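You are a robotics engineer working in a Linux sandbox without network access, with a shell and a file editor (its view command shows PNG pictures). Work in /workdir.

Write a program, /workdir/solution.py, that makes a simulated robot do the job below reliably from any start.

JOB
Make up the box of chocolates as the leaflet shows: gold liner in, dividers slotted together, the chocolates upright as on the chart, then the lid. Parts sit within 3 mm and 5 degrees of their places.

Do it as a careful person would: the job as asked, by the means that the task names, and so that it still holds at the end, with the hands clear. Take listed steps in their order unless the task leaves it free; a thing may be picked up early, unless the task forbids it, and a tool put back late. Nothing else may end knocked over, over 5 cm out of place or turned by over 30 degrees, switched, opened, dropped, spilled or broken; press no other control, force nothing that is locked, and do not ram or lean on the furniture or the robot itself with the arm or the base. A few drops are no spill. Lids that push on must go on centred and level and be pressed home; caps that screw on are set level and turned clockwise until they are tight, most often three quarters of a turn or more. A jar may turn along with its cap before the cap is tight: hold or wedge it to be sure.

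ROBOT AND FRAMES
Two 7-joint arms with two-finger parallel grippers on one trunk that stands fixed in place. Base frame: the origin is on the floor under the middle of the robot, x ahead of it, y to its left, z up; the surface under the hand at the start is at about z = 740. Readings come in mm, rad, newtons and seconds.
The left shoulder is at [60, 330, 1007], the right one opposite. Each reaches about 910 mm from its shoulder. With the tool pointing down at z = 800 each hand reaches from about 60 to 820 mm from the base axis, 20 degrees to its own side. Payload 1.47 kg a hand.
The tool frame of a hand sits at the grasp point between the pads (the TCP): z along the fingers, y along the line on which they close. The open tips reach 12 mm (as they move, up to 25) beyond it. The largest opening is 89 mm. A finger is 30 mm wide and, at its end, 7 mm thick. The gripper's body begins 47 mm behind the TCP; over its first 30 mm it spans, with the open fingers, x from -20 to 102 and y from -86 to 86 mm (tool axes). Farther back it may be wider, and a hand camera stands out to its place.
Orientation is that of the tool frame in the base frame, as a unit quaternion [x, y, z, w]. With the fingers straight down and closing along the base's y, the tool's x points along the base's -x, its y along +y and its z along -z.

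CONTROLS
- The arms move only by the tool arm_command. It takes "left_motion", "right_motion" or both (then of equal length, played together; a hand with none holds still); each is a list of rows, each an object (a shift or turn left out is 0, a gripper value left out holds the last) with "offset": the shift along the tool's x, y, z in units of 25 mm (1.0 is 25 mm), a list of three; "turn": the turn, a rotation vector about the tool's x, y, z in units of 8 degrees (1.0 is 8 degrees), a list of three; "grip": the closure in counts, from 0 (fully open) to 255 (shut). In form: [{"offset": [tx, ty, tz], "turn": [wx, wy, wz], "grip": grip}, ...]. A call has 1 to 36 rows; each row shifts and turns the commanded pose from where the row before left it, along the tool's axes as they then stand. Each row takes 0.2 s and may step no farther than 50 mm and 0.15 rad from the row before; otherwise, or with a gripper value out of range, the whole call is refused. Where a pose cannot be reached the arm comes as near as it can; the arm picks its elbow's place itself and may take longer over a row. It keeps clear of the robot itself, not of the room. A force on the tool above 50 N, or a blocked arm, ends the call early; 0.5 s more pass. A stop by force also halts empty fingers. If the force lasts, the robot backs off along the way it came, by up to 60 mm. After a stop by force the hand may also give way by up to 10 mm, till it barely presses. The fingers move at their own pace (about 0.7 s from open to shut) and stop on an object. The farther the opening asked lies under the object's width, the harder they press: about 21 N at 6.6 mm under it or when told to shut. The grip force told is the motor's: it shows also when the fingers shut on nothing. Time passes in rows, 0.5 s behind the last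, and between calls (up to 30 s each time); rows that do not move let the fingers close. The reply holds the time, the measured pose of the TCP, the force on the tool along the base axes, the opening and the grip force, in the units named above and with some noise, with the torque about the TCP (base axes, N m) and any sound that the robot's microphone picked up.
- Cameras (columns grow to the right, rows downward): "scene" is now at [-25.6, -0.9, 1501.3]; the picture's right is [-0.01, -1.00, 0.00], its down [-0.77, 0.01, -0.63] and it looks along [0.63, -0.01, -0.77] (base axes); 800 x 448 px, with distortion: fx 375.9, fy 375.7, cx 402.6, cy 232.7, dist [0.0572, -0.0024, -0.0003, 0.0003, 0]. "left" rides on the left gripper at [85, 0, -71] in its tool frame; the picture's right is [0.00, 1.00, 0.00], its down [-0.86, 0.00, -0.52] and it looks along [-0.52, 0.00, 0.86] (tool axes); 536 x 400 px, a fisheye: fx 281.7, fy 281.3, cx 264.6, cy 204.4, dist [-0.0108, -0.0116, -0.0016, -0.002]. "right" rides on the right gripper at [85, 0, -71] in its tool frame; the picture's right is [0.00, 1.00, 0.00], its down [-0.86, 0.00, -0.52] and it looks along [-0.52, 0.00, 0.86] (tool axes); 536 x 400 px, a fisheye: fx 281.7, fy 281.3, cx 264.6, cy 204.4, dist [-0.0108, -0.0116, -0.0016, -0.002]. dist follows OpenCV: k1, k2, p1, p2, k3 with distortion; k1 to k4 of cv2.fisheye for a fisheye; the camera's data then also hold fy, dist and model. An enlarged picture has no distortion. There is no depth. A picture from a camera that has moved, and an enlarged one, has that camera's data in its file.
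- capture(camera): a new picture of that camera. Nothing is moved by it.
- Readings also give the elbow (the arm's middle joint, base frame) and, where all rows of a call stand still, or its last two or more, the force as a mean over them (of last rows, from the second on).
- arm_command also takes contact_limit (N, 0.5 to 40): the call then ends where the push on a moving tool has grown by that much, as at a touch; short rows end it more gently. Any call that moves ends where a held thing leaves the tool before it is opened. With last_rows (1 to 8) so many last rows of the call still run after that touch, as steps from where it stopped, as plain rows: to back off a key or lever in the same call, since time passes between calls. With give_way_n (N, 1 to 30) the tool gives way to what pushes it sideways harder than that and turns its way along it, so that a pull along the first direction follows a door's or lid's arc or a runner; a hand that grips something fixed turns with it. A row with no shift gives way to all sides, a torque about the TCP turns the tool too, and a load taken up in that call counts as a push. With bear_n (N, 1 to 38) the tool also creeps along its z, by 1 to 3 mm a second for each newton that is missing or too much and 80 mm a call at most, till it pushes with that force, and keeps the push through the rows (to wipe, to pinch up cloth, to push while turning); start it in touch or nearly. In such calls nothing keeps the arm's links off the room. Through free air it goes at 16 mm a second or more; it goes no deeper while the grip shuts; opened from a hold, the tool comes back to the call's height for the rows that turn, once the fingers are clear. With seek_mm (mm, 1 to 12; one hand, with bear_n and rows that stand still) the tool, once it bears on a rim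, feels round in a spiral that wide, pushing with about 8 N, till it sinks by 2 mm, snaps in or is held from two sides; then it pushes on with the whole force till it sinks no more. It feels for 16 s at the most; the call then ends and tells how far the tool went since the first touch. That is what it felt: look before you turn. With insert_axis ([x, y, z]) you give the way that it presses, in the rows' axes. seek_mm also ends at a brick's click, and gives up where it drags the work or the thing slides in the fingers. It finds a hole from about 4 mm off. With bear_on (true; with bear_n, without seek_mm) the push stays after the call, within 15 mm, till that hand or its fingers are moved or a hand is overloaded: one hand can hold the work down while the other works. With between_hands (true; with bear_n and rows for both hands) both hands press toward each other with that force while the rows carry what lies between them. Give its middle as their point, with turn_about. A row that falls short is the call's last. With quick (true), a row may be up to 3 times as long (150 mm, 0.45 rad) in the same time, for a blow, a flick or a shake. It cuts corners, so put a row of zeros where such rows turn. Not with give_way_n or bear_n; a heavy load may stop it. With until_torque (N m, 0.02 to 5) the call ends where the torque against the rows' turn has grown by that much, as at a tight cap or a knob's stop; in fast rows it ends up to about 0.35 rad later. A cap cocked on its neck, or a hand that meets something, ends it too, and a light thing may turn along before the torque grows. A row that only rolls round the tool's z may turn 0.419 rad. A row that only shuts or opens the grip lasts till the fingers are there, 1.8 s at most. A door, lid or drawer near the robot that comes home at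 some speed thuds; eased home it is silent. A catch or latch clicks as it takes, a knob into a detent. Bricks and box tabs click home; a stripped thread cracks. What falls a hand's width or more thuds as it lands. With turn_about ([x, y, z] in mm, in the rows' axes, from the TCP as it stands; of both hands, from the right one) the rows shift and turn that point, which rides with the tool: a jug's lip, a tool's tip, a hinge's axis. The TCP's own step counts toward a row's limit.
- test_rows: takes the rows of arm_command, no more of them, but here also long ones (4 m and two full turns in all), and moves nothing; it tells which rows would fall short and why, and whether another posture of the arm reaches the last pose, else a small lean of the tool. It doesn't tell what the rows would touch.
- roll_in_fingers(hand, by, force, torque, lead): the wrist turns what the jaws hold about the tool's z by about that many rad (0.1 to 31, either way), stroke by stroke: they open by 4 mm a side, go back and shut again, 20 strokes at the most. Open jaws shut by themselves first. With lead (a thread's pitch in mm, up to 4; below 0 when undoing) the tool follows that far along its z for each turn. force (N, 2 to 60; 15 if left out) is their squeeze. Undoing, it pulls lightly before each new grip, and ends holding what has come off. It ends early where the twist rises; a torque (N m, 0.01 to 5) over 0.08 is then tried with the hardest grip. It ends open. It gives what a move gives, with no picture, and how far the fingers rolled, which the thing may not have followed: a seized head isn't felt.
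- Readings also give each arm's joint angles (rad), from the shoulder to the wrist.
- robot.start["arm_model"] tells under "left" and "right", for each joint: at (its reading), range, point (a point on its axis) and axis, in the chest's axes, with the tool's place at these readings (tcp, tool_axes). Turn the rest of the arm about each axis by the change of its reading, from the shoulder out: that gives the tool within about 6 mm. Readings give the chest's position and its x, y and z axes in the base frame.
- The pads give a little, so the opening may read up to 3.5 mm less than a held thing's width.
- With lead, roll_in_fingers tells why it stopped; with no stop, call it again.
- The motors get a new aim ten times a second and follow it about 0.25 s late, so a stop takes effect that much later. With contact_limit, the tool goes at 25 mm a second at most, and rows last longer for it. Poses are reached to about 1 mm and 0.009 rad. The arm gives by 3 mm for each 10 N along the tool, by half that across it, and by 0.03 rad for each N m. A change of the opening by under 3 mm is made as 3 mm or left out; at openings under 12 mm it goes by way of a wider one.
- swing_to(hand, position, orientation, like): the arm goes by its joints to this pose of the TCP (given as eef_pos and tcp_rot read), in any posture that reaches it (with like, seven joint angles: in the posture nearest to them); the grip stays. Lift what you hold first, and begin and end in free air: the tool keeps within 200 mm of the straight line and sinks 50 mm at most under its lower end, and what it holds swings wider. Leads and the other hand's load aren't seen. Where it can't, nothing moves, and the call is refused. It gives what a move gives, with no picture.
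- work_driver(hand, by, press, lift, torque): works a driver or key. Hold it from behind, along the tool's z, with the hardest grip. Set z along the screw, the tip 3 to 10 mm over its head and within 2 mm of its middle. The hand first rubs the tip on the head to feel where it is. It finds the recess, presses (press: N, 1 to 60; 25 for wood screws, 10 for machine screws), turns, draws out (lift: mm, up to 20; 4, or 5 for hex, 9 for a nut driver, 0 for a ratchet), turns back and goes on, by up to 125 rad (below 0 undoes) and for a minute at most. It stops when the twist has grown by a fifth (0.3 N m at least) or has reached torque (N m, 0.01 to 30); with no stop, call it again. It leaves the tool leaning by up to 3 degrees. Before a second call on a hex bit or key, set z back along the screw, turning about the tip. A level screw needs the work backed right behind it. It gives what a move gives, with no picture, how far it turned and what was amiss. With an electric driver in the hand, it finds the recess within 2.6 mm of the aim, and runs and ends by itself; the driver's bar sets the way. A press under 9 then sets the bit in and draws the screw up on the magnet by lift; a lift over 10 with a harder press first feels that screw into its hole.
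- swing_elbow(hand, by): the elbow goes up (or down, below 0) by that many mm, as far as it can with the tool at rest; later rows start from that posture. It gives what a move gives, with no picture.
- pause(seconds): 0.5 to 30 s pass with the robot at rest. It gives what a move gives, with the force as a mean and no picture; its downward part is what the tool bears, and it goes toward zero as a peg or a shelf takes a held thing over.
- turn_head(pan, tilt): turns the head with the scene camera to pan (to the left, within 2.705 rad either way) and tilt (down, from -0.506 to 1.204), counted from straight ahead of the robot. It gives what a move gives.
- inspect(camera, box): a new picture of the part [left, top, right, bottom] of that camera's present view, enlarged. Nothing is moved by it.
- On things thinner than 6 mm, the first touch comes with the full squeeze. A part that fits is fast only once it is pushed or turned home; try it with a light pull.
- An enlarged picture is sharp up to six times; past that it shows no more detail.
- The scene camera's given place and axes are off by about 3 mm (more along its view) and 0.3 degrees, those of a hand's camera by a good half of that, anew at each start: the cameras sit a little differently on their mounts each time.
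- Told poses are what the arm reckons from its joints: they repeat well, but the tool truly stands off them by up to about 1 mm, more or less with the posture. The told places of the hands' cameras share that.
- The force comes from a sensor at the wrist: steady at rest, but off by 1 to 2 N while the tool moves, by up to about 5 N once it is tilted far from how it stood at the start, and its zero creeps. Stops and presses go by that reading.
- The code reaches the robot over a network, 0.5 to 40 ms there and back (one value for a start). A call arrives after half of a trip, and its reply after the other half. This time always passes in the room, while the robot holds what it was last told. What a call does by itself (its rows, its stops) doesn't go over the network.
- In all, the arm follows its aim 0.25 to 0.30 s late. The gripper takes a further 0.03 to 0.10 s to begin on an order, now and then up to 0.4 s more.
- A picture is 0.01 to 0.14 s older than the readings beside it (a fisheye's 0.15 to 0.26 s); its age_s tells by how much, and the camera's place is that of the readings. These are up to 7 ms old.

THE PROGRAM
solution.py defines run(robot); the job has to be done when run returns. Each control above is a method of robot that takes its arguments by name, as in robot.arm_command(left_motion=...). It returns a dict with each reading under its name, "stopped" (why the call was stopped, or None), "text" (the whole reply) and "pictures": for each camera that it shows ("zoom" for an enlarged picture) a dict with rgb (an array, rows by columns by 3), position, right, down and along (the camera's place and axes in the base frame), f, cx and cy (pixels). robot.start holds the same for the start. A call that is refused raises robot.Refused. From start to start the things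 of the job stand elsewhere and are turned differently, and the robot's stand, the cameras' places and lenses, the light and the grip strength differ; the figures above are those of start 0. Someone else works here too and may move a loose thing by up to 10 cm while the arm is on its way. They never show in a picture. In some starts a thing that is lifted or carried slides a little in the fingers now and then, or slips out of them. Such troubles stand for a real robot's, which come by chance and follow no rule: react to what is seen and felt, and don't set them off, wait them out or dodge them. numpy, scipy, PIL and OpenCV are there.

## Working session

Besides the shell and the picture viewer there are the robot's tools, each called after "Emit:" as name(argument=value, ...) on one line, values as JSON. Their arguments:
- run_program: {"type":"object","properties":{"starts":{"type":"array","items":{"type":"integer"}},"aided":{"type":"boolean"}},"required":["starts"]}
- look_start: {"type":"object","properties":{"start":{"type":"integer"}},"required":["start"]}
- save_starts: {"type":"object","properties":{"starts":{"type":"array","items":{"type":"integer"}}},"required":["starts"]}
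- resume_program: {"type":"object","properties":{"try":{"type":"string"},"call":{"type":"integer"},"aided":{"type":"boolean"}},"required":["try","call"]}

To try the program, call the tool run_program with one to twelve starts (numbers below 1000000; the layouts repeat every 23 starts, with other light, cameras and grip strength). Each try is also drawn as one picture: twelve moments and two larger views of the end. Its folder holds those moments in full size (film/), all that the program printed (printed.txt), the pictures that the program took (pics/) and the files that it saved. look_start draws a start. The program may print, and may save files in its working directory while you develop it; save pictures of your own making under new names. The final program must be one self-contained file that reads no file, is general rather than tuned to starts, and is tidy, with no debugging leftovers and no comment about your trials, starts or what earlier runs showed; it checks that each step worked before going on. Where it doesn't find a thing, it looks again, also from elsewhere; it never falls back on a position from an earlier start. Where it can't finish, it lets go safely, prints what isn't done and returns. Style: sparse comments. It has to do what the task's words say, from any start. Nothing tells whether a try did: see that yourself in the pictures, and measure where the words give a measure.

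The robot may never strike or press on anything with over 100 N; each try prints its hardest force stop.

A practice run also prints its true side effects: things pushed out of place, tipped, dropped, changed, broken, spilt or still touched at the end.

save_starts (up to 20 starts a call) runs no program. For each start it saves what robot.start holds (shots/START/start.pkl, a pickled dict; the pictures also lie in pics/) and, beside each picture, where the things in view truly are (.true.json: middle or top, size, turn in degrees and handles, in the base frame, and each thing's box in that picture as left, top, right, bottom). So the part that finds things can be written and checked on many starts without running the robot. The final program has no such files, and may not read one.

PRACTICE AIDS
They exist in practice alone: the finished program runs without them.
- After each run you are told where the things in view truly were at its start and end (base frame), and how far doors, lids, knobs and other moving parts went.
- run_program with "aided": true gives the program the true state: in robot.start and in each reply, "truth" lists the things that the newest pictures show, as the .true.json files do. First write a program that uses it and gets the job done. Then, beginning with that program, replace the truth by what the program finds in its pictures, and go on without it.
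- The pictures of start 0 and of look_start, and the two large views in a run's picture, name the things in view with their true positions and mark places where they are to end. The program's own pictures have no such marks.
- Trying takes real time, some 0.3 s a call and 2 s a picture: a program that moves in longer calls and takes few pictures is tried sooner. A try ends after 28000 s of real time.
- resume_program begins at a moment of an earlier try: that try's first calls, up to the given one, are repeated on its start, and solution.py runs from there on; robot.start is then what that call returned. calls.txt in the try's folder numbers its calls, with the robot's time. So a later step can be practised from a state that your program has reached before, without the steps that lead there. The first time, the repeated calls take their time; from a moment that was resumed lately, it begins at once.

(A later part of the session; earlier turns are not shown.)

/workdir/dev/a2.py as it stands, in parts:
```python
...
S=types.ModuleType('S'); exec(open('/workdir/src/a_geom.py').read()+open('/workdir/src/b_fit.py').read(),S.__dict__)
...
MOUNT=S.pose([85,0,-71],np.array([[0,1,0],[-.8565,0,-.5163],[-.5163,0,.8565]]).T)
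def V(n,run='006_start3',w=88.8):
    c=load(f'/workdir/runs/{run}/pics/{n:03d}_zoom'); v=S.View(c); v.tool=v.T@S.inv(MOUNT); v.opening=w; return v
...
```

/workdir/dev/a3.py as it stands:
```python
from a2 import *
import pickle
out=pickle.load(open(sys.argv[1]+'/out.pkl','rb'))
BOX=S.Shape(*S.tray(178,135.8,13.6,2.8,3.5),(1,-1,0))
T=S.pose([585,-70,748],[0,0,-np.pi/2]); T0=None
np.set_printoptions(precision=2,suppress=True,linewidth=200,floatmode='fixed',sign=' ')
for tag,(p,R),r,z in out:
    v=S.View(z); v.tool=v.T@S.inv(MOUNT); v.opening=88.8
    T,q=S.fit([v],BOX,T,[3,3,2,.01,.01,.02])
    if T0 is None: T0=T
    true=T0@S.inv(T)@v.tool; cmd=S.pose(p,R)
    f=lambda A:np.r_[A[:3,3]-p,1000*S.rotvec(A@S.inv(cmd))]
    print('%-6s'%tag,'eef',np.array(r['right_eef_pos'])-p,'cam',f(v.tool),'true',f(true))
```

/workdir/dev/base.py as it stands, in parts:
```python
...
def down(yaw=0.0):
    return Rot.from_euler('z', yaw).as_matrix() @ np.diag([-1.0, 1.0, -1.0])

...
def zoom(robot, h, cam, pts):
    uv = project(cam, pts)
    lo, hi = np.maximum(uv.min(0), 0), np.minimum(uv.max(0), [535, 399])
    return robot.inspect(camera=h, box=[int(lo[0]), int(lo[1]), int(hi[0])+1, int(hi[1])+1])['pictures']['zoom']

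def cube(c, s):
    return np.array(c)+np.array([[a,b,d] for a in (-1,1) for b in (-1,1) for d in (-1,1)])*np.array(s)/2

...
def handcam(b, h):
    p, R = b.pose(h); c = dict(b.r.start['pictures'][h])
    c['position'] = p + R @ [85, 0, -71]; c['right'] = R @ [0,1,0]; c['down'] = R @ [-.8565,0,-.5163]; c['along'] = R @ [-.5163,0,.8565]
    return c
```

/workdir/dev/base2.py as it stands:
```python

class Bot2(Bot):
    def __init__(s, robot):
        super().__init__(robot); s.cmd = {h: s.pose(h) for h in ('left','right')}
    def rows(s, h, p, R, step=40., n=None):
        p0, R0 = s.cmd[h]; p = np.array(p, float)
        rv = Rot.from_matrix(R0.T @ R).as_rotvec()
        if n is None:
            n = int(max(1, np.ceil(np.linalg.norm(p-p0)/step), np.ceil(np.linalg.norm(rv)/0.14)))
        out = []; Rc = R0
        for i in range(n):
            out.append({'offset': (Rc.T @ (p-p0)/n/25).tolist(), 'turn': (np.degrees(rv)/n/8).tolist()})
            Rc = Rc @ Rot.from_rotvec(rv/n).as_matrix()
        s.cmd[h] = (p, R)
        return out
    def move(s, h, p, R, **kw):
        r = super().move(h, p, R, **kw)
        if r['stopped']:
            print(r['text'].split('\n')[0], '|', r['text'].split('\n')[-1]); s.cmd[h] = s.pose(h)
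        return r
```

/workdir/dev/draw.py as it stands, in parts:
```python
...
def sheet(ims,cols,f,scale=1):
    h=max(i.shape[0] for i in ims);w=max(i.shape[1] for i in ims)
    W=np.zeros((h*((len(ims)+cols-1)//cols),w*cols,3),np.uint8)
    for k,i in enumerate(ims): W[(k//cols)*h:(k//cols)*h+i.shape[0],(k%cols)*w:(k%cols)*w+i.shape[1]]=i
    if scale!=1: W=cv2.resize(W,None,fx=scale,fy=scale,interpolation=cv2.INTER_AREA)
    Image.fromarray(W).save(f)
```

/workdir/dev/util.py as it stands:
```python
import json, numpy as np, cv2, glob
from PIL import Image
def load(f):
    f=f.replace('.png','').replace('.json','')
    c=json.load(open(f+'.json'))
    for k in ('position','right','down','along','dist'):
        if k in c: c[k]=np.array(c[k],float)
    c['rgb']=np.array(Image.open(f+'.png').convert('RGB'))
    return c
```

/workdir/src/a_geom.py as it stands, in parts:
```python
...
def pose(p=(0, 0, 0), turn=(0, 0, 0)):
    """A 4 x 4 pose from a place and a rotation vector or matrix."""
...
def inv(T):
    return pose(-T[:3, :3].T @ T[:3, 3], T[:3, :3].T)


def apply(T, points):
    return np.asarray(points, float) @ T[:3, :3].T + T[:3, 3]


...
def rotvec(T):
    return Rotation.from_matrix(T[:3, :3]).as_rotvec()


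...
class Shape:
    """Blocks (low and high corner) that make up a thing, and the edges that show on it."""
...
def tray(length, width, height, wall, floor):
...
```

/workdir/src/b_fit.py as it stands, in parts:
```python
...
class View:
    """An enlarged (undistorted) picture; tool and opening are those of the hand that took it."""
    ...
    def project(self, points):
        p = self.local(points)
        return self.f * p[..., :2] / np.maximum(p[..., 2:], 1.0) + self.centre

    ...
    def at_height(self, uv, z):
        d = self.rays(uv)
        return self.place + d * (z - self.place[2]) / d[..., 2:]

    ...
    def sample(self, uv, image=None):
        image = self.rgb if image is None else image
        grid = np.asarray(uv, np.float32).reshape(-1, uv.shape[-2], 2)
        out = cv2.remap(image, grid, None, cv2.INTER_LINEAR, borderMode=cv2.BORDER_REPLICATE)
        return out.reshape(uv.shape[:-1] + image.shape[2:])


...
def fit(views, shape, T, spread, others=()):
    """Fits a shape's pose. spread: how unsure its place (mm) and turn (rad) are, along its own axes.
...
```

```bash
cd /workdir
cat > dev/e6.py <<'E'
def run(robot):
    import sys
    sys.stdout = open('log.txt','w')
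    b = Bot2(robot)
    Z = lambda h, c, s: zoom(robot, h, handcam(b, h), cube(c, s))
    b.move('left', [400,400,900], down(0))
    b.move('right', [585,-70,820], down(-np.pi/2))
    rs = np.random.RandomState(0)
    out=[]
    def rec(tag):
        z = Z('right', [585,-70,755],[146,188,15])
        out.append((tag, b.cmd['right'], {k:v for k,v in b.last.items() if k!='pictures'}, z))
        print(b.last['time_s'], b.last['right_joint angles'])
    b.last = robot.pause(seconds=1); rec('pause')
    for i in range(14):
        d = rs.uniform(-.5,.5,2); a = rs.uniform(-.006,.006)
        p = np.array([585+d[0], -70+d[1], 820])
        R = down(a-np.pi/2)
        b.last = robot.swing_to(hand='right', position=p.tolist(), orientation=Rot.from_matrix(R).as_quat().tolist(), like=list(b.last['right_joint angles']))
        if i==0: print(b.last['text'])
        b.cmd['right']=(p,R)
        b.last = robot.pause(seconds=0.5); rec('swing')
        if i>5:
            b.last = robot.arm_command(right_motion=b.rows('right', p-[0,0,8], R, step=2)+[{}]); rec('sink')
    pickle.dump(out, open('out.pkl','wb'))
    sys.stdout.flush()
E
cat dev/base.py dev/base2.py dev/e6.py > solution.py
cat > dev/a4.py <<'E'
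from a2 import *
def ortho(v,T,lo,hi,z,res):
    xs=np.arange(lo[0],hi[0],res);ys=np.arange(lo[1],hi[1],res)
    P=np.stack(np.broadcast_arrays(xs[None],ys[:,None],z),-1)
    return v.sample(v.project(S.apply(T,P))),xs,ys
if __name__=='__main__':
    LIN=S.Shape(*S.tray(170,128,20.7,1.72,2.1),(.5,.5,-1))
    ims=[]
    for a,b in ((76,77),(79,80),(83,84)):
        v=V(a); T,q=S.fit([v],LIN,S.pose([737,180,748],[0,0,-np.pi/2]),[3,3,2,.01,.01,.02])
        v=V(b); c=S.apply(S.inv(T),v.at_height([268,268],766)); print(c, S.apply(S.inv(T),v.place))
        for z in (16,18):
            cx=np.sign(c[0])*81; cy=np.sign(c[1])*21
            im,xs,ys=ortho(v,T,(cx-6,cy-6),(cx+6,cy+6),z,.03); im=im.astype(np.uint8).copy()
            for k in range(13): cv2.line(im,(int(k/.03),0),(int(k/.03),400),(0,0,255) if k!=6 else (255,0,0),1); cv2.line(im,(0,int(k/.03)),(400,int(k/.03)),(0,0,255) if k!=6 else (255,0,0),1)
            ims.append(im)
    v=V(52)
    im,xs,ys=ortho(v,np.eye(4),(614,-295),(626,-283),771,.03); im=im.astype(np.uint8).copy()
    for k in range(13): cv2.line(im,(int(k/.03),0),(int(k/.03),400),(0,0,255),1); cv2.line(im,(0,int(k/.03)),(400,int(k/.03)),(0,0,255),1)
    ims.append(im)
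    sheet(ims,4,'/workdir/dev/m1.png')
E
cd dev; python3 a4.py
```

```text
[-77.91 -25.13  15.82] [ -0.16 -84.18 162.25]
[ 82.27 -22.38  16.35] [ 86.3  -22.76 130.04]
[ 80.99 -21.34  17.81] [  2.33   6.59 162.55]
```

Emit:
run_program(starts=[3])

```text
start 3: the program ran to its end; ended at 45 s after 62 calls; force stops 0; side effects: none; picture: runs/009_start3/film.png
truly, at the start (base frame, mm): red box bottom middle [585.0, -70.0, 754.0], turned -90.0 degrees; gold liner middle [737.0, 180.0, 758.0], turned -90.0 degrees; long divider middle [620.0, -330.0, 762.0], turned -90.0 degrees; long divider middle [650.0, -330.0, 762.0], turned -90.0 degrees; short divider middle [530.0, -330.0, 762.0], turned -90.0 degrees; short divider middle [560.0, -330.0, 762.0], turned -90.0 degrees; short divider middle [590.0, -330.0, 762.0], turned -90.0 degrees; raspberry chocolate middle [423.0, 12.0, 753.0], turned 136.0 degrees; white chocolate middle [381.0, 217.0, 750.0], turned -146.0 degrees; green tea chocolate middle [513.0, 155.0, 758.0], turned -133.0 degrees; dark chocolate middle [560.0, 325.0, 758.0], turned -90.0 degrees; gold foil chocolate middle [390.0, 22.0, 750.0], turned -47.0 degrees; strawberry chocolate middle [569.0, 177.0, 758.0], turned -4.0 degrees; strawberry chocolate middle [631.0, 293.0, 758.0], turned -100.0 degrees; gold foil chocolate middle [737.0, -116.0, 760.0], turned -93.0 degrees; dark chocolate middle [691.0, 332.0, 758.0], turned 69.0 degrees
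truly, at the end (base frame, mm): red box bottom middle [585.0, -70.0, 754.0], turned -90.0 degrees; gold liner middle [737.0, 180.0, 758.0], turned -90.0 degrees; long divider middle [620.0, -330.0, 762.0], turned -90.0 degrees; long divider middle [650.0, -330.0, 762.0], turned -90.0 degrees; short divider middle [530.0, -330.0, 762.0], turned -90.0 degrees; short divider middle [560.0, -330.0, 762.0], turned -90.0 degrees; short divider middle [590.0, -330.0, 762.0], turned -90.0 degrees; raspberry chocolate middle [423.0, 12.0, 753.0], turned 136.0 degrees; white chocolate middle [381.0, 217.0, 750.0], turned -146.0 degrees; green tea chocolate middle [513.0, 155.0, 758.0], turned -133.0 degrees; dark chocolate middle [560.0, 325.0, 758.0], turned -90.0 degrees; gold foil chocolate middle [390.0, 22.0, 750.0], turned -47.0 degrees; strawberry chocolate middle [569.0, 177.0, 758.0], turned -4.0 degrees; strawberry chocolate middle [631.0, 293.0, 758.0], turned -100.0 degrees; gold foil chocolate middle [737.0, -116.0, 760.0], turned -93.0 degrees; dark chocolate middle [691.0, 332.0, 758.0], turned 69.0 degrees
```

```bash
cd /workdir/dev; python3 a3.py ../runs/009_start3; grep -v '^\(left\|right\|chest\|head\)' ../runs/009_start3/log.txt | head -14 | cut -c1-200
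```

```text
pause  eef [-0.50 -0.60 -0.50] cam [-0.98 -0.65  0.50  2.24  3.54  2.03] true [-0.98 -0.65  0.50  2.24  3.54  2.03]
swing  eef [ 0.15 -0.32  0.20] cam [-0.31 -0.56  1.10  2.28  3.52  0.96] true [-0.21 -0.45  1.30  1.60  4.17  1.01]
swing  eef [-0.04 -0.02  0.00] cam [-0.42 -0.16  0.89  2.36  3.61  0.37] true [-0.23 -0.10  1.17  1.26  5.34  0.65]
swing  eef [-0.04 -0.39 -0.10] cam [-0.48 -0.52  0.78  2.49  3.17 -3.47] true [-0.45 -0.48  0.96  2.29  3.42 -3.03]
swing  eef [-0.08 -0.29 -0.10] cam [-0.43 -0.42  0.78  2.50  3.09  1.65] true [-0.30 -0.38  0.94  2.10  4.63  1.88]
swing  eef [-0.27 -0.13 -0.20] cam [-1.12 -0.25  0.58  2.56  3.09 -1.15] true [-0.66 -0.10  0.81  1.23  5.94 -0.60]
swing  eef [-0.09 -0.22 -0.20] cam [-0.61 -0.57  0.61  2.19  3.08 -1.66] true [-0.46 -0.27  0.76  1.64  3.67 -1.10]
swing  eef [ 0.22 -0.17 -0.10] cam [-0.27 -0.40  0.79  2.41  2.85 -3.31] true [-0.17 -0.17  0.79  1.81  3.42 -3.13]
sink   eef [-0.38 -0.17  0.20] cam [-0.89 -0.44  1.13  1.96  3.19 -3.23] true [-0.65 -0.12  1.13  0.74  7.36 -3.43]
swing  eef [ 0.20  0.24  0.00] cam [-0.31  0.07  1.23  1.97  3.30 -0.78] true [-0.28  0.03  1.14  1.93  3.85 -0.37]
sink   eef [ 0.60 -0.16  0.20] cam [ 0.08 -0.51  1.21  2.19  3.15 -1.02] true [ 0.15 -0.08  1.50  1.30  5.31 -0.71]
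swing  eef [-0.12 -0.24  0.20] cam [-0.54 -0.51  1.03  1.93  3.99 -2.11] true [-0.40 -0.32  1.13  1.41  6.06 -1.52]
sink   eef [ 0.48 -0.24  0.40] cam [-0.06 -0.62  1.45  1.71  4.00 -2.22] true [ 0.12 -0.43  1.31  0.95  6.43 -2.11]
swing  eef [ 0.36 -0.32 -0.20] cam [-0.03 -0.71  0.65  1.70  3.79 -5.04] true [ 0.00 -0.36  0.77  0.89  5.92 -4.92]
sink   eef [-0.14 -0.62  0.10] cam [-0.60 -0.70  0.94  1.84  4.05 -5.69] true [-0.37 -0.56  1.05  0.19  7.22 -5.26]
swing  eef [ 0.14  0.23  0.10] cam [ 0.04 -0.13  1.13  0.75 -3.54  2.33] true [-0.05  0.16  1.19 -0.17 -2.50  2.72]
sink   eef [ 0.14  0.03 -0.20] cam [-0.26 -0.45  0.76  0.44 -3.28  2.51] true [-0.48 -0.13  0.84 -0.46 -2.94  2.64]
swing  eef [-0.17 -0.02  0.20] cam [-0.49 -0.10  1.26  0.40 -3.39  0.17] true [-0.43  0.11  1.39 -0.46 -1.90  0.64]
sink   eef [-0.27  0.38 -0.10] cam [-1.00 -0.09  1.16  0.45 -2.78  0.59] true [-0.81  0.31  1.15 -0.49 -0.06  0.32]
swing  eef [-0.11 -0.52 -0.30] cam [-0.64 -0.68  0.74  0.63 -3.39 -3.74] true [-0.72 -0.52  0.91 -0.32 -3.34 -2.97]
sink   eef [-0.41 -0.32 -0.40] cam [-0.75 -0.59  0.65  0.51 -3.17 -3.72] true [-0.64 -0.29  0.66 -1.77  0.78 -3.74]
swing  eef [ 0.42 -0.06  0.20] cam [-0.01 -0.31  1.23  0.80 -3.39  2.29] true [ 0.02  0.03  1.45 -0.51 -1.91  2.84]
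sink   eef [-0.08  0.14  0.00] cam [-0.59 -0.15  0.98  0.22 -3.38  2.55] true [-0.59  0.06  0.94 -0.27 -2.79  3.08]
move left [400 400 900] err [-0.1  0.4 -1. ] [-0.002 -0.002  0.002] t 2.3 F [-0.2, 0.3, 0.1] w 88.8 None []
move right [585 -70 820] err [-0.6 -0.8 -0.9] [ 0.0014  0.0042 -0.    ] t 5.3 F [-0.6, -0.1, -0.5] w 88.8 None []
6.9 [1.161, 0.771, -0.883, 1.686, 0.688, 1.025, -1.532]
time_s: 7.7
8.7 [1.129, 0.747, -0.838, 1.684, 0.646, 1.009, -1.51]
10.6 [1.1, 0.724, -0.792, 1.689, 0.606, 0.991, -1.487]
12.4 [1.058, 0.696, -0.735, 1.695, 0.555, 0.97, -1.457]
14.3 [1.03, 0.681, -0.696, 1.698, 0.522, 0.958, -1.44]
16.1 [0.991, 0.66, -0.644, 1.702, 0.478, 0.942, -1.405]
18.0 [0.951, 0.641, -0.593, 1.707, 0.436, 0.929, -1.389]
19.9 [0.909, 0.628, -0.541, 1.705, 0.396, 0.92, -1.365]
21.4 [0.906, 0.639, -0.534, 1.71, 0.403, 0.904, -1.367]
23.3 [0.906, 0.627, -0.538, 1.703, 0.393, 0.92, -1.363]
24.9 [0.901, 0.639, -0.529, 1.707, 0.4, 0.906, -1.367]
```

View /workdir/dev/m1.png

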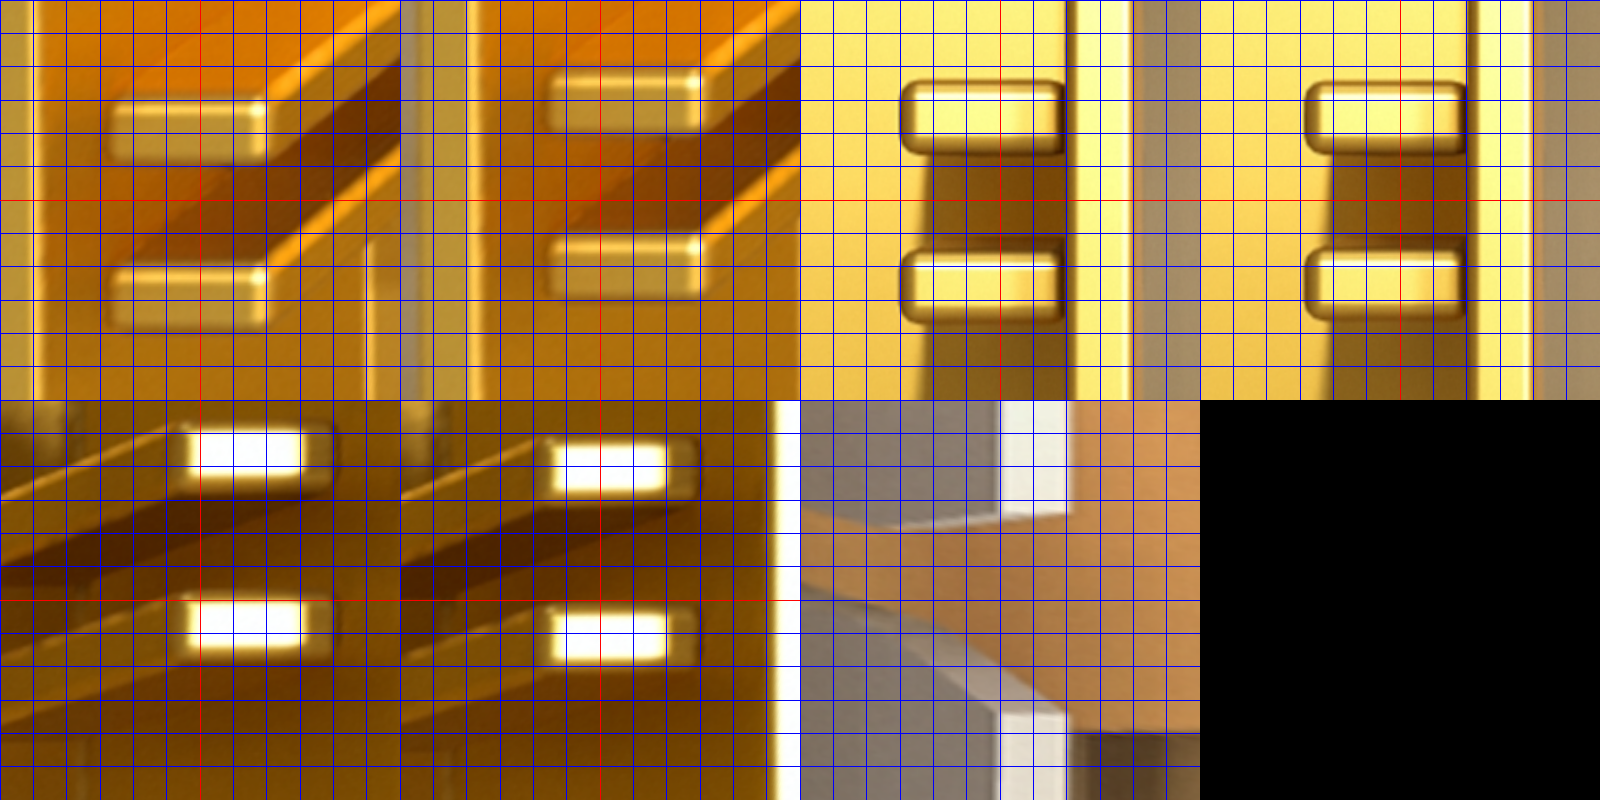

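```bash
cd /workdir/dev
cat > a5.py <<'E'
from a2 import *
import pickle
np.set_printoptions(precision=1,suppress=True,linewidth=200,floatmode='fixed',sign=' ')
ref=S.pose([585,-70,820],[0,0,-np.pi/2])@S.DOWN
for run,sl in (('008',slice(3,33)),('009',slice(0,30))):
  for tag,(p,R),r,z in pickle.load(open(f'../runs/{run}_start3/out.pkl','rb'))[sl]:
    v=S.View(z); t=v.T@S.inv(MOUNT)
    print('%-6s'%tag,'cmd',p-ref[:3,3],1000*S.rotvec(S.pose(p,R)@S.inv(ref))[2].round(4),'eef',np.array(r['right_eef_pos'])-ref[:3,3],'rot',1000*S.rotvec(t@S.inv(ref)))
E
python3 a5.py
```

```text
pause  cmd [ 0.0  0.0  0.0] 0.0 eef [-0.5 -0.6 -0.5] rot [ 2.2  3.5  2.2]
move   cmd [ 0.0  0.2  4.0] 1.2 eef [-0.6 -0.3  3.7] rot [ 2.6  3.2  2.5]
pause  cmd [ 0.0  0.2  4.0] 1.2 eef [-0.6 -0.5  3.5] rot [ 2.3  3.5  2.3]
move   cmd [ 0.0 -0.1  0.0] 1.8 eef [-0.1 -0.7  0.3] rot [ 2.2  3.8  1.7]
pause  cmd [ 0.0 -0.1  0.0] 1.8 eef [-0.2 -0.4  0.3] rot [ 2.4  3.4  2.1]
move   cmd [-0.1  0.4  4.0] 5.6 eef [-0.4 -0.2  3.3] rot [ 2.5  3.2  2.6]
pause  cmd [-0.1  0.4  4.0] 5.6 eef [-0.4 -0.2  4.3] rot [ 2.4  3.4  2.1]
move   cmd [-0.1  0.3  0.0] 0.3 eef [-0.3 -0.5  0.0] rot [ 2.1  3.9  1.8]
pause  cmd [-0.1  0.3  0.0] 0.3 eef [-0.3 -0.2  0.0] rot [ 2.3  3.6  2.3]
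move   cmd [ 0.1  0.4  4.0] -5.1000000000000005 eef [-0.4 -0.1  3.9] rot [ 2.3  3.7 -6.1]
pause  cmd [ 0.1  0.4  4.0] -5.1000000000000005 eef [-0.3 -0.3  3.8] rot [ 2.1  4.0 -6.5]
move   cmd [-0.4 -0.5  0.0] 4.0 eef [-1.3 -0.9 -0.2] rot [ 2.1  4.3  1.8]
move   cmd [ 0.3  0.4  4.0] 5.7 eef [-0.2  0.2  4.2] rot [ 1.8  3.6  2.2]
move   cmd [ 0.3 -0.0  0.0] 3.4 eef [ 0.1 -1.1 -0.1] rot [ 2.1  4.5  2.0]
move   cmd [-0.4  0.1  4.0] -4.3 eef [-1.1  0.1  4.2] rot [ 1.6  4.4 -6.5]
move   cmd [ 0.4  0.0  0.0] -1.0 eef [ 0.5 -0.1 -0.4] rot [ 1.5  4.9  1.7]
move   cmd [-0.2  0.3  4.0] -0.5 eef [-0.9 -0.4  3.6] rot [ 0.9  4.7  1.6]
move   cmd [ 0.1 -0.5  0.0] 1.4 eef [-0.5 -1.1  0.4] rot [ 1.2  4.6  2.0]
swing  cmd [ 0.1  0.1  0.0] 5.3 eef [-0.8  0.0  0.1] rot [ 1.6  4.1  3.6]
swing  cmd [ 0.2 -0.1  0.0] -0.8 eef [ 0.2 -0.8  0.2] rot [-1.8  4.5 -1.4]
swing  cmd [ 0.2 -0.4  0.0] 2.0 eef [-0.8 -1.2 -0.2] rot [ 0.3  2.7  7.8]
swing  cmd [ 0.2 -0.3  0.0] -4.5 eef [-0.3 -0.7  0.3] rot [ 1.2  0.5 -0.8]
swing  cmd [-0.2 -0.1  0.0] 0.8 eef [-0.9 -1.0 -0.3] rot [ 1.3  1.5 -1.0]
swing  cmd [-0.1  0.5  0.0] -4.8 eef [-0.9  0.2 -0.3] rot [ 1.8 -0.3 -3.8]
swing  cmd [-0.3 -0.3  0.0] 1.8 eef [-0.6 -1.0  0.2] rot [ 1.9 -2.1  3.2]
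swing  cmd [-0.2 -0.0  0.0] -3.1 eef [-0.8 -0.7 -0.5] rot [ 1.9 -2.3 -1.2]
swing  cmd [-0.3 -0.4  0.0] 1.9 eef [-0.5 -0.8  0.0] rot [ 2.6  5.5  0.6]
swing  cmd [-0.4 -0.3  0.0] -1.6 eef [-1.2 -0.4  0.4] rot [-5.1  5.0  0.8]
swing  cmd [ 0.3 -0.4  0.0] 4.1000000000000005 eef [ 0.2 -1.0 -0.1] rot [-5.2  4.4  7.5]
swing  cmd [-0.4  0.5  0.0] -0.4 eef [-0.7  0.0 -0.2] rot [-4.5  3.2  2.9]
pause  cmd [ 0.0  0.0  0.0] 0.0 eef [-0.5 -0.6 -0.5] rot [ 2.2  3.5  2.0]
swing  cmd [ 0.0  0.2  0.0] 1.2 eef [ 0.2 -0.1  0.2] rot [ 2.3  3.5  2.2]
swing  cmd [ 0.0 -0.1  0.0] 1.8 eef [ 0.0 -0.1  0.0] rot [ 2.4  3.6  2.1]
swing  cmd [-0.1  0.4  0.0] 5.6 eef [-0.1  0.0 -0.1] rot [ 2.5  3.2  2.1]
swing  cmd [-0.1  0.3  0.0] 0.3 eef [-0.2  0.0 -0.1] rot [ 2.5  3.1  2.0]
swing  cmd [ 0.1  0.4  0.0] -5.1000000000000005 eef [-0.2  0.3 -0.2] rot [ 2.6  3.1 -6.3]
swing  cmd [-0.4 -0.5  0.0] 4.0 eef [-0.5 -0.7 -0.2] rot [ 2.2  3.1  2.3]
swing  cmd [ 0.3  0.4  0.0] 5.7 eef [ 0.5  0.2 -0.1] rot [ 2.4  2.8  2.4]
sink   cmd [ 0.3  0.4 -8.0] 5.7 eef [-0.1  0.2 -7.8] rot [ 2.0  3.2  2.5]
swing  cmd [ 0.3 -0.0  0.0] 3.4 eef [ 0.5  0.2  0.0] rot [ 2.0  3.3  2.6]
sink   cmd [ 0.3 -0.0 -8.0] 3.4 eef [ 0.9 -0.2 -7.8] rot [ 2.2  3.1  2.3]
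swing  cmd [-0.4  0.1  0.0] -4.3 eef [-0.5 -0.1  0.2] rot [ 1.9  4.0 -6.4]
sink   cmd [-0.4  0.1 -8.0] -4.3 eef [ 0.1 -0.1 -7.6] rot [ 1.7  4.0 -6.5]
swing  cmd [ 0.4  0.0  0.0] -1.0 eef [ 0.8 -0.3 -0.2] rot [ 1.7  3.8 -6.1]
sink   cmd [ 0.4  0.0 -8.0] -1.0 eef [ 0.3 -0.6 -7.9] rot [ 1.8  4.0 -6.7]
swing  cmd [-0.2  0.3  0.0] -0.5 eef [-0.1  0.5  0.1] rot [ 0.8 -3.5  1.8]
sink   cmd [-0.2  0.3 -8.0] -0.5 eef [-0.1  0.3 -8.2] rot [ 0.4 -3.3  2.0]
swing  cmd [ 0.1 -0.5  0.0] 1.4 eef [-0.1 -0.5  0.2] rot [ 0.4 -3.4  1.6]
sink   cmd [ 0.1 -0.5 -8.0] 1.4 eef [-0.2 -0.1 -8.1] rot [ 0.4 -2.8  2.0]
swing  cmd [ 0.1  0.1  0.0] 5.3 eef [ 0.0 -0.4 -0.3] rot [ 0.6 -3.4  1.6]
sink   cmd [ 0.1  0.1 -8.0] 5.3 eef [-0.3 -0.2 -8.4] rot [ 0.5 -3.2  1.6]
swing  cmd [ 0.2 -0.1  0.0] -0.8 eef [ 0.6 -0.2  0.2] rot [ 0.8 -3.4  1.5]
sink   cmd [ 0.2 -0.1 -8.0] -0.8 eef [ 0.1  0.0 -8.0] rot [ 0.2 -3.4  1.8]
```

```bash
cd /workdir; cat > dev/e7.py <<'E'
def run(robot):
    import sys
    sys.stdout = open('log.txt','w')
    b = Bot2(robot)
    b.move('right', [450,-70,820], down(-np.pi/2))
    def now():
        b.last=robot.pause(seconds=0.5)
        c = robot.capture(camera='right')['pictures']['right']
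        return np.array(b.last['right_eef_pos']), c['right'][1]*1000
    p0,a0=now(); cy=0; ca=0
    for dy,da in ((1.2,10),(1.4,12),(-2.3,-14),(2.5,20),(-3.3,-25),(4.7,30),(-8.2,-50),(12.4,100),(-12.4,-103),(2.2,19),(2.2,19),(-2.4,-21),(-2.4,-21),(3.2,28),(-3.4,-30),(6.3,55),(-6.3,-55),(6.6,58),(-6.1,-52)):
        b.last=robot.arm_command(right_motion=[{'offset':[0,0,dy/25],'turn':[0,0,-np.degrees(da/1000)/8]}])
        p,a=now(); cy+=dy; ca+=da
        print(dy,da,'err z %.1f yaw %.1f'%(p0[2]-p[2]-cy,a-a0-ca), 'xy',np.round(p-p0,1)[:2])
    sys.stdout.flush()
E
cat dev/base.py dev/base2.py dev/e7.py > solution.py
```

```text
(no output)
```

Emit:
run_program(starts=[3])

```text
start 3: the program ran to its end; ended at 38 s after 60 calls; force stops 0; side effects: none; picture: runs/010_start3/film.png
truly, at the start (base frame, mm): red box bottom middle [585.0, -70.0, 754.0], turned -90.0 degrees; gold liner middle [737.0, 180.0, 758.0], turned -90.0 degrees; long divider middle [620.0, -330.0, 762.0], turned -90.0 degrees; long divider middle [650.0, -330.0, 762.0], turned -90.0 degrees; short divider middle [530.0, -330.0, 762.0], turned -90.0 degrees; short divider middle [560.0, -330.0, 762.0], turned -90.0 degrees; short divider middle [590.0, -330.0, 762.0], turned -90.0 degrees; raspberry chocolate middle [423.0, 12.0, 753.0], turned 136.0 degrees; white chocolate middle [381.0, 217.0, 750.0], turned -146.0 degrees; green tea chocolate middle [513.0, 155.0, 758.0], turned -133.0 degrees; dark chocolate middle [560.0, 325.0, 758.0], turned -90.0 degrees; gold foil chocolate middle [390.0, 22.0, 750.0], turned -47.0 degrees; strawberry chocolate middle [569.0, 177.0, 758.0], turned -4.0 degrees; strawberry chocolate middle [631.0, 293.0, 758.0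], turned -100.0 degrees; gold foil chocolate middle [737.0, -116.0, 760.0], turned -93.0 degrees; dark chocolate middle [691.0, 332.0, 758.0], turned 69.0 degrees
truly, at the end (base frame, mm): red box bottom middle [585.0, -70.0, 754.0], turned -90.0 degrees; gold liner middle [737.0, 180.0, 758.0], turned -90.0 degrees; long divider middle [620.0, -330.0, 762.0], turned -90.0 degrees; long divider middle [650.0, -330.0, 762.0], turned -90.0 degrees; short divider middle [530.0, -330.0, 762.0], turned -90.0 degrees; short divider middle [560.0, -330.0, 762.0], turned -90.0 degrees; short divider middle [590.0, -330.0, 762.0], turned -90.0 degrees; raspberry chocolate middle [423.0, 12.0, 753.0], turned 136.0 degrees; white chocolate middle [381.0, 217.0, 750.0], turned -146.0 degrees; green tea chocolate middle [513.0, 155.0, 758.0], turned -133.0 degrees; dark chocolate middle [560.0, 325.0, 758.0], turned -90.0 degrees; gold foil chocolate middle [390.0, 22.0, 750.0], turned -47.0 degrees; strawberry chocolate middle [569.0, 177.0, 758.0], turned -4.0 degrees; strawberry chocolate middle [631.0, 293.0, 758.0], turned -100.0 degrees; gold foil chocolate middle [737.0, -116.0, 760.0], turned -93.0 degrees; dark chocolate middle [691.0, 332.0, 758.0], turned 69.0 degrees
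```

```bash
cat /workdir/runs/010_start3/log.txt
```

```text
move right [450 -70 820] err [ 0.2 -0.5  0.1] [-0.0014  0.0014 -0.0014] t 3.2 F [0.3, -0.1, 0.1] w 88.8 None []
1.2 10 err z -0.2 yaw -1.7 xy [-0.1 -0.1]
1.4 12 err z -0.6 yaw -0.6 xy [-0.1  0.2]
-2.3 -14 err z -0.2 yaw 0.9 xy [-0.1 -0.1]
2.5 20 err z -0.8 yaw -1.7 xy [0.1 0.1]
-3.3 -25 err z 0.2 yaw -1.0 xy [-0.1 -0.1]
4.7 30 err z -0.4 yaw -1.7 xy [-0.1  0.1]
-8.2 -50 err z -0.1 yaw 1.2 xy [0.  0.4]
12.4 100 err z -0.0 yaw -3.2 xy [0.1 0.4]
-12.4 -103 err z 0.5 yaw 0.5 xy [0.1 0.4]
2.2 19 err z 0.2 yaw -1.4 xy [-0.1  0.3]
2.2 19 err z 0.1 yaw -2.7 xy [-0.1  0.4]
-2.4 -21 err z 0.4 yaw 0.8 xy [0.  0.2]
-2.4 -21 err z -0.4 yaw 4.5 xy [-0.3  0.1]
3.2 28 err z 0.1 yaw 2.9 xy [-0.1  0.4]
-3.4 -30 err z 0.3 yaw 2.5 xy [-0.4  0.2]
6.3 55 err z -0.2 yaw 0.1 xy [0.  0.4]
-6.3 -55 err z 0.2 yaw -0.4 xy [-0.2  0.2]
6.6 58 err z -0.3 yaw 1.2 xy [-0.2  0.1]
-6.1 -52 err z -0.2 yaw 2.2 xy [-0.2  0. ]
```

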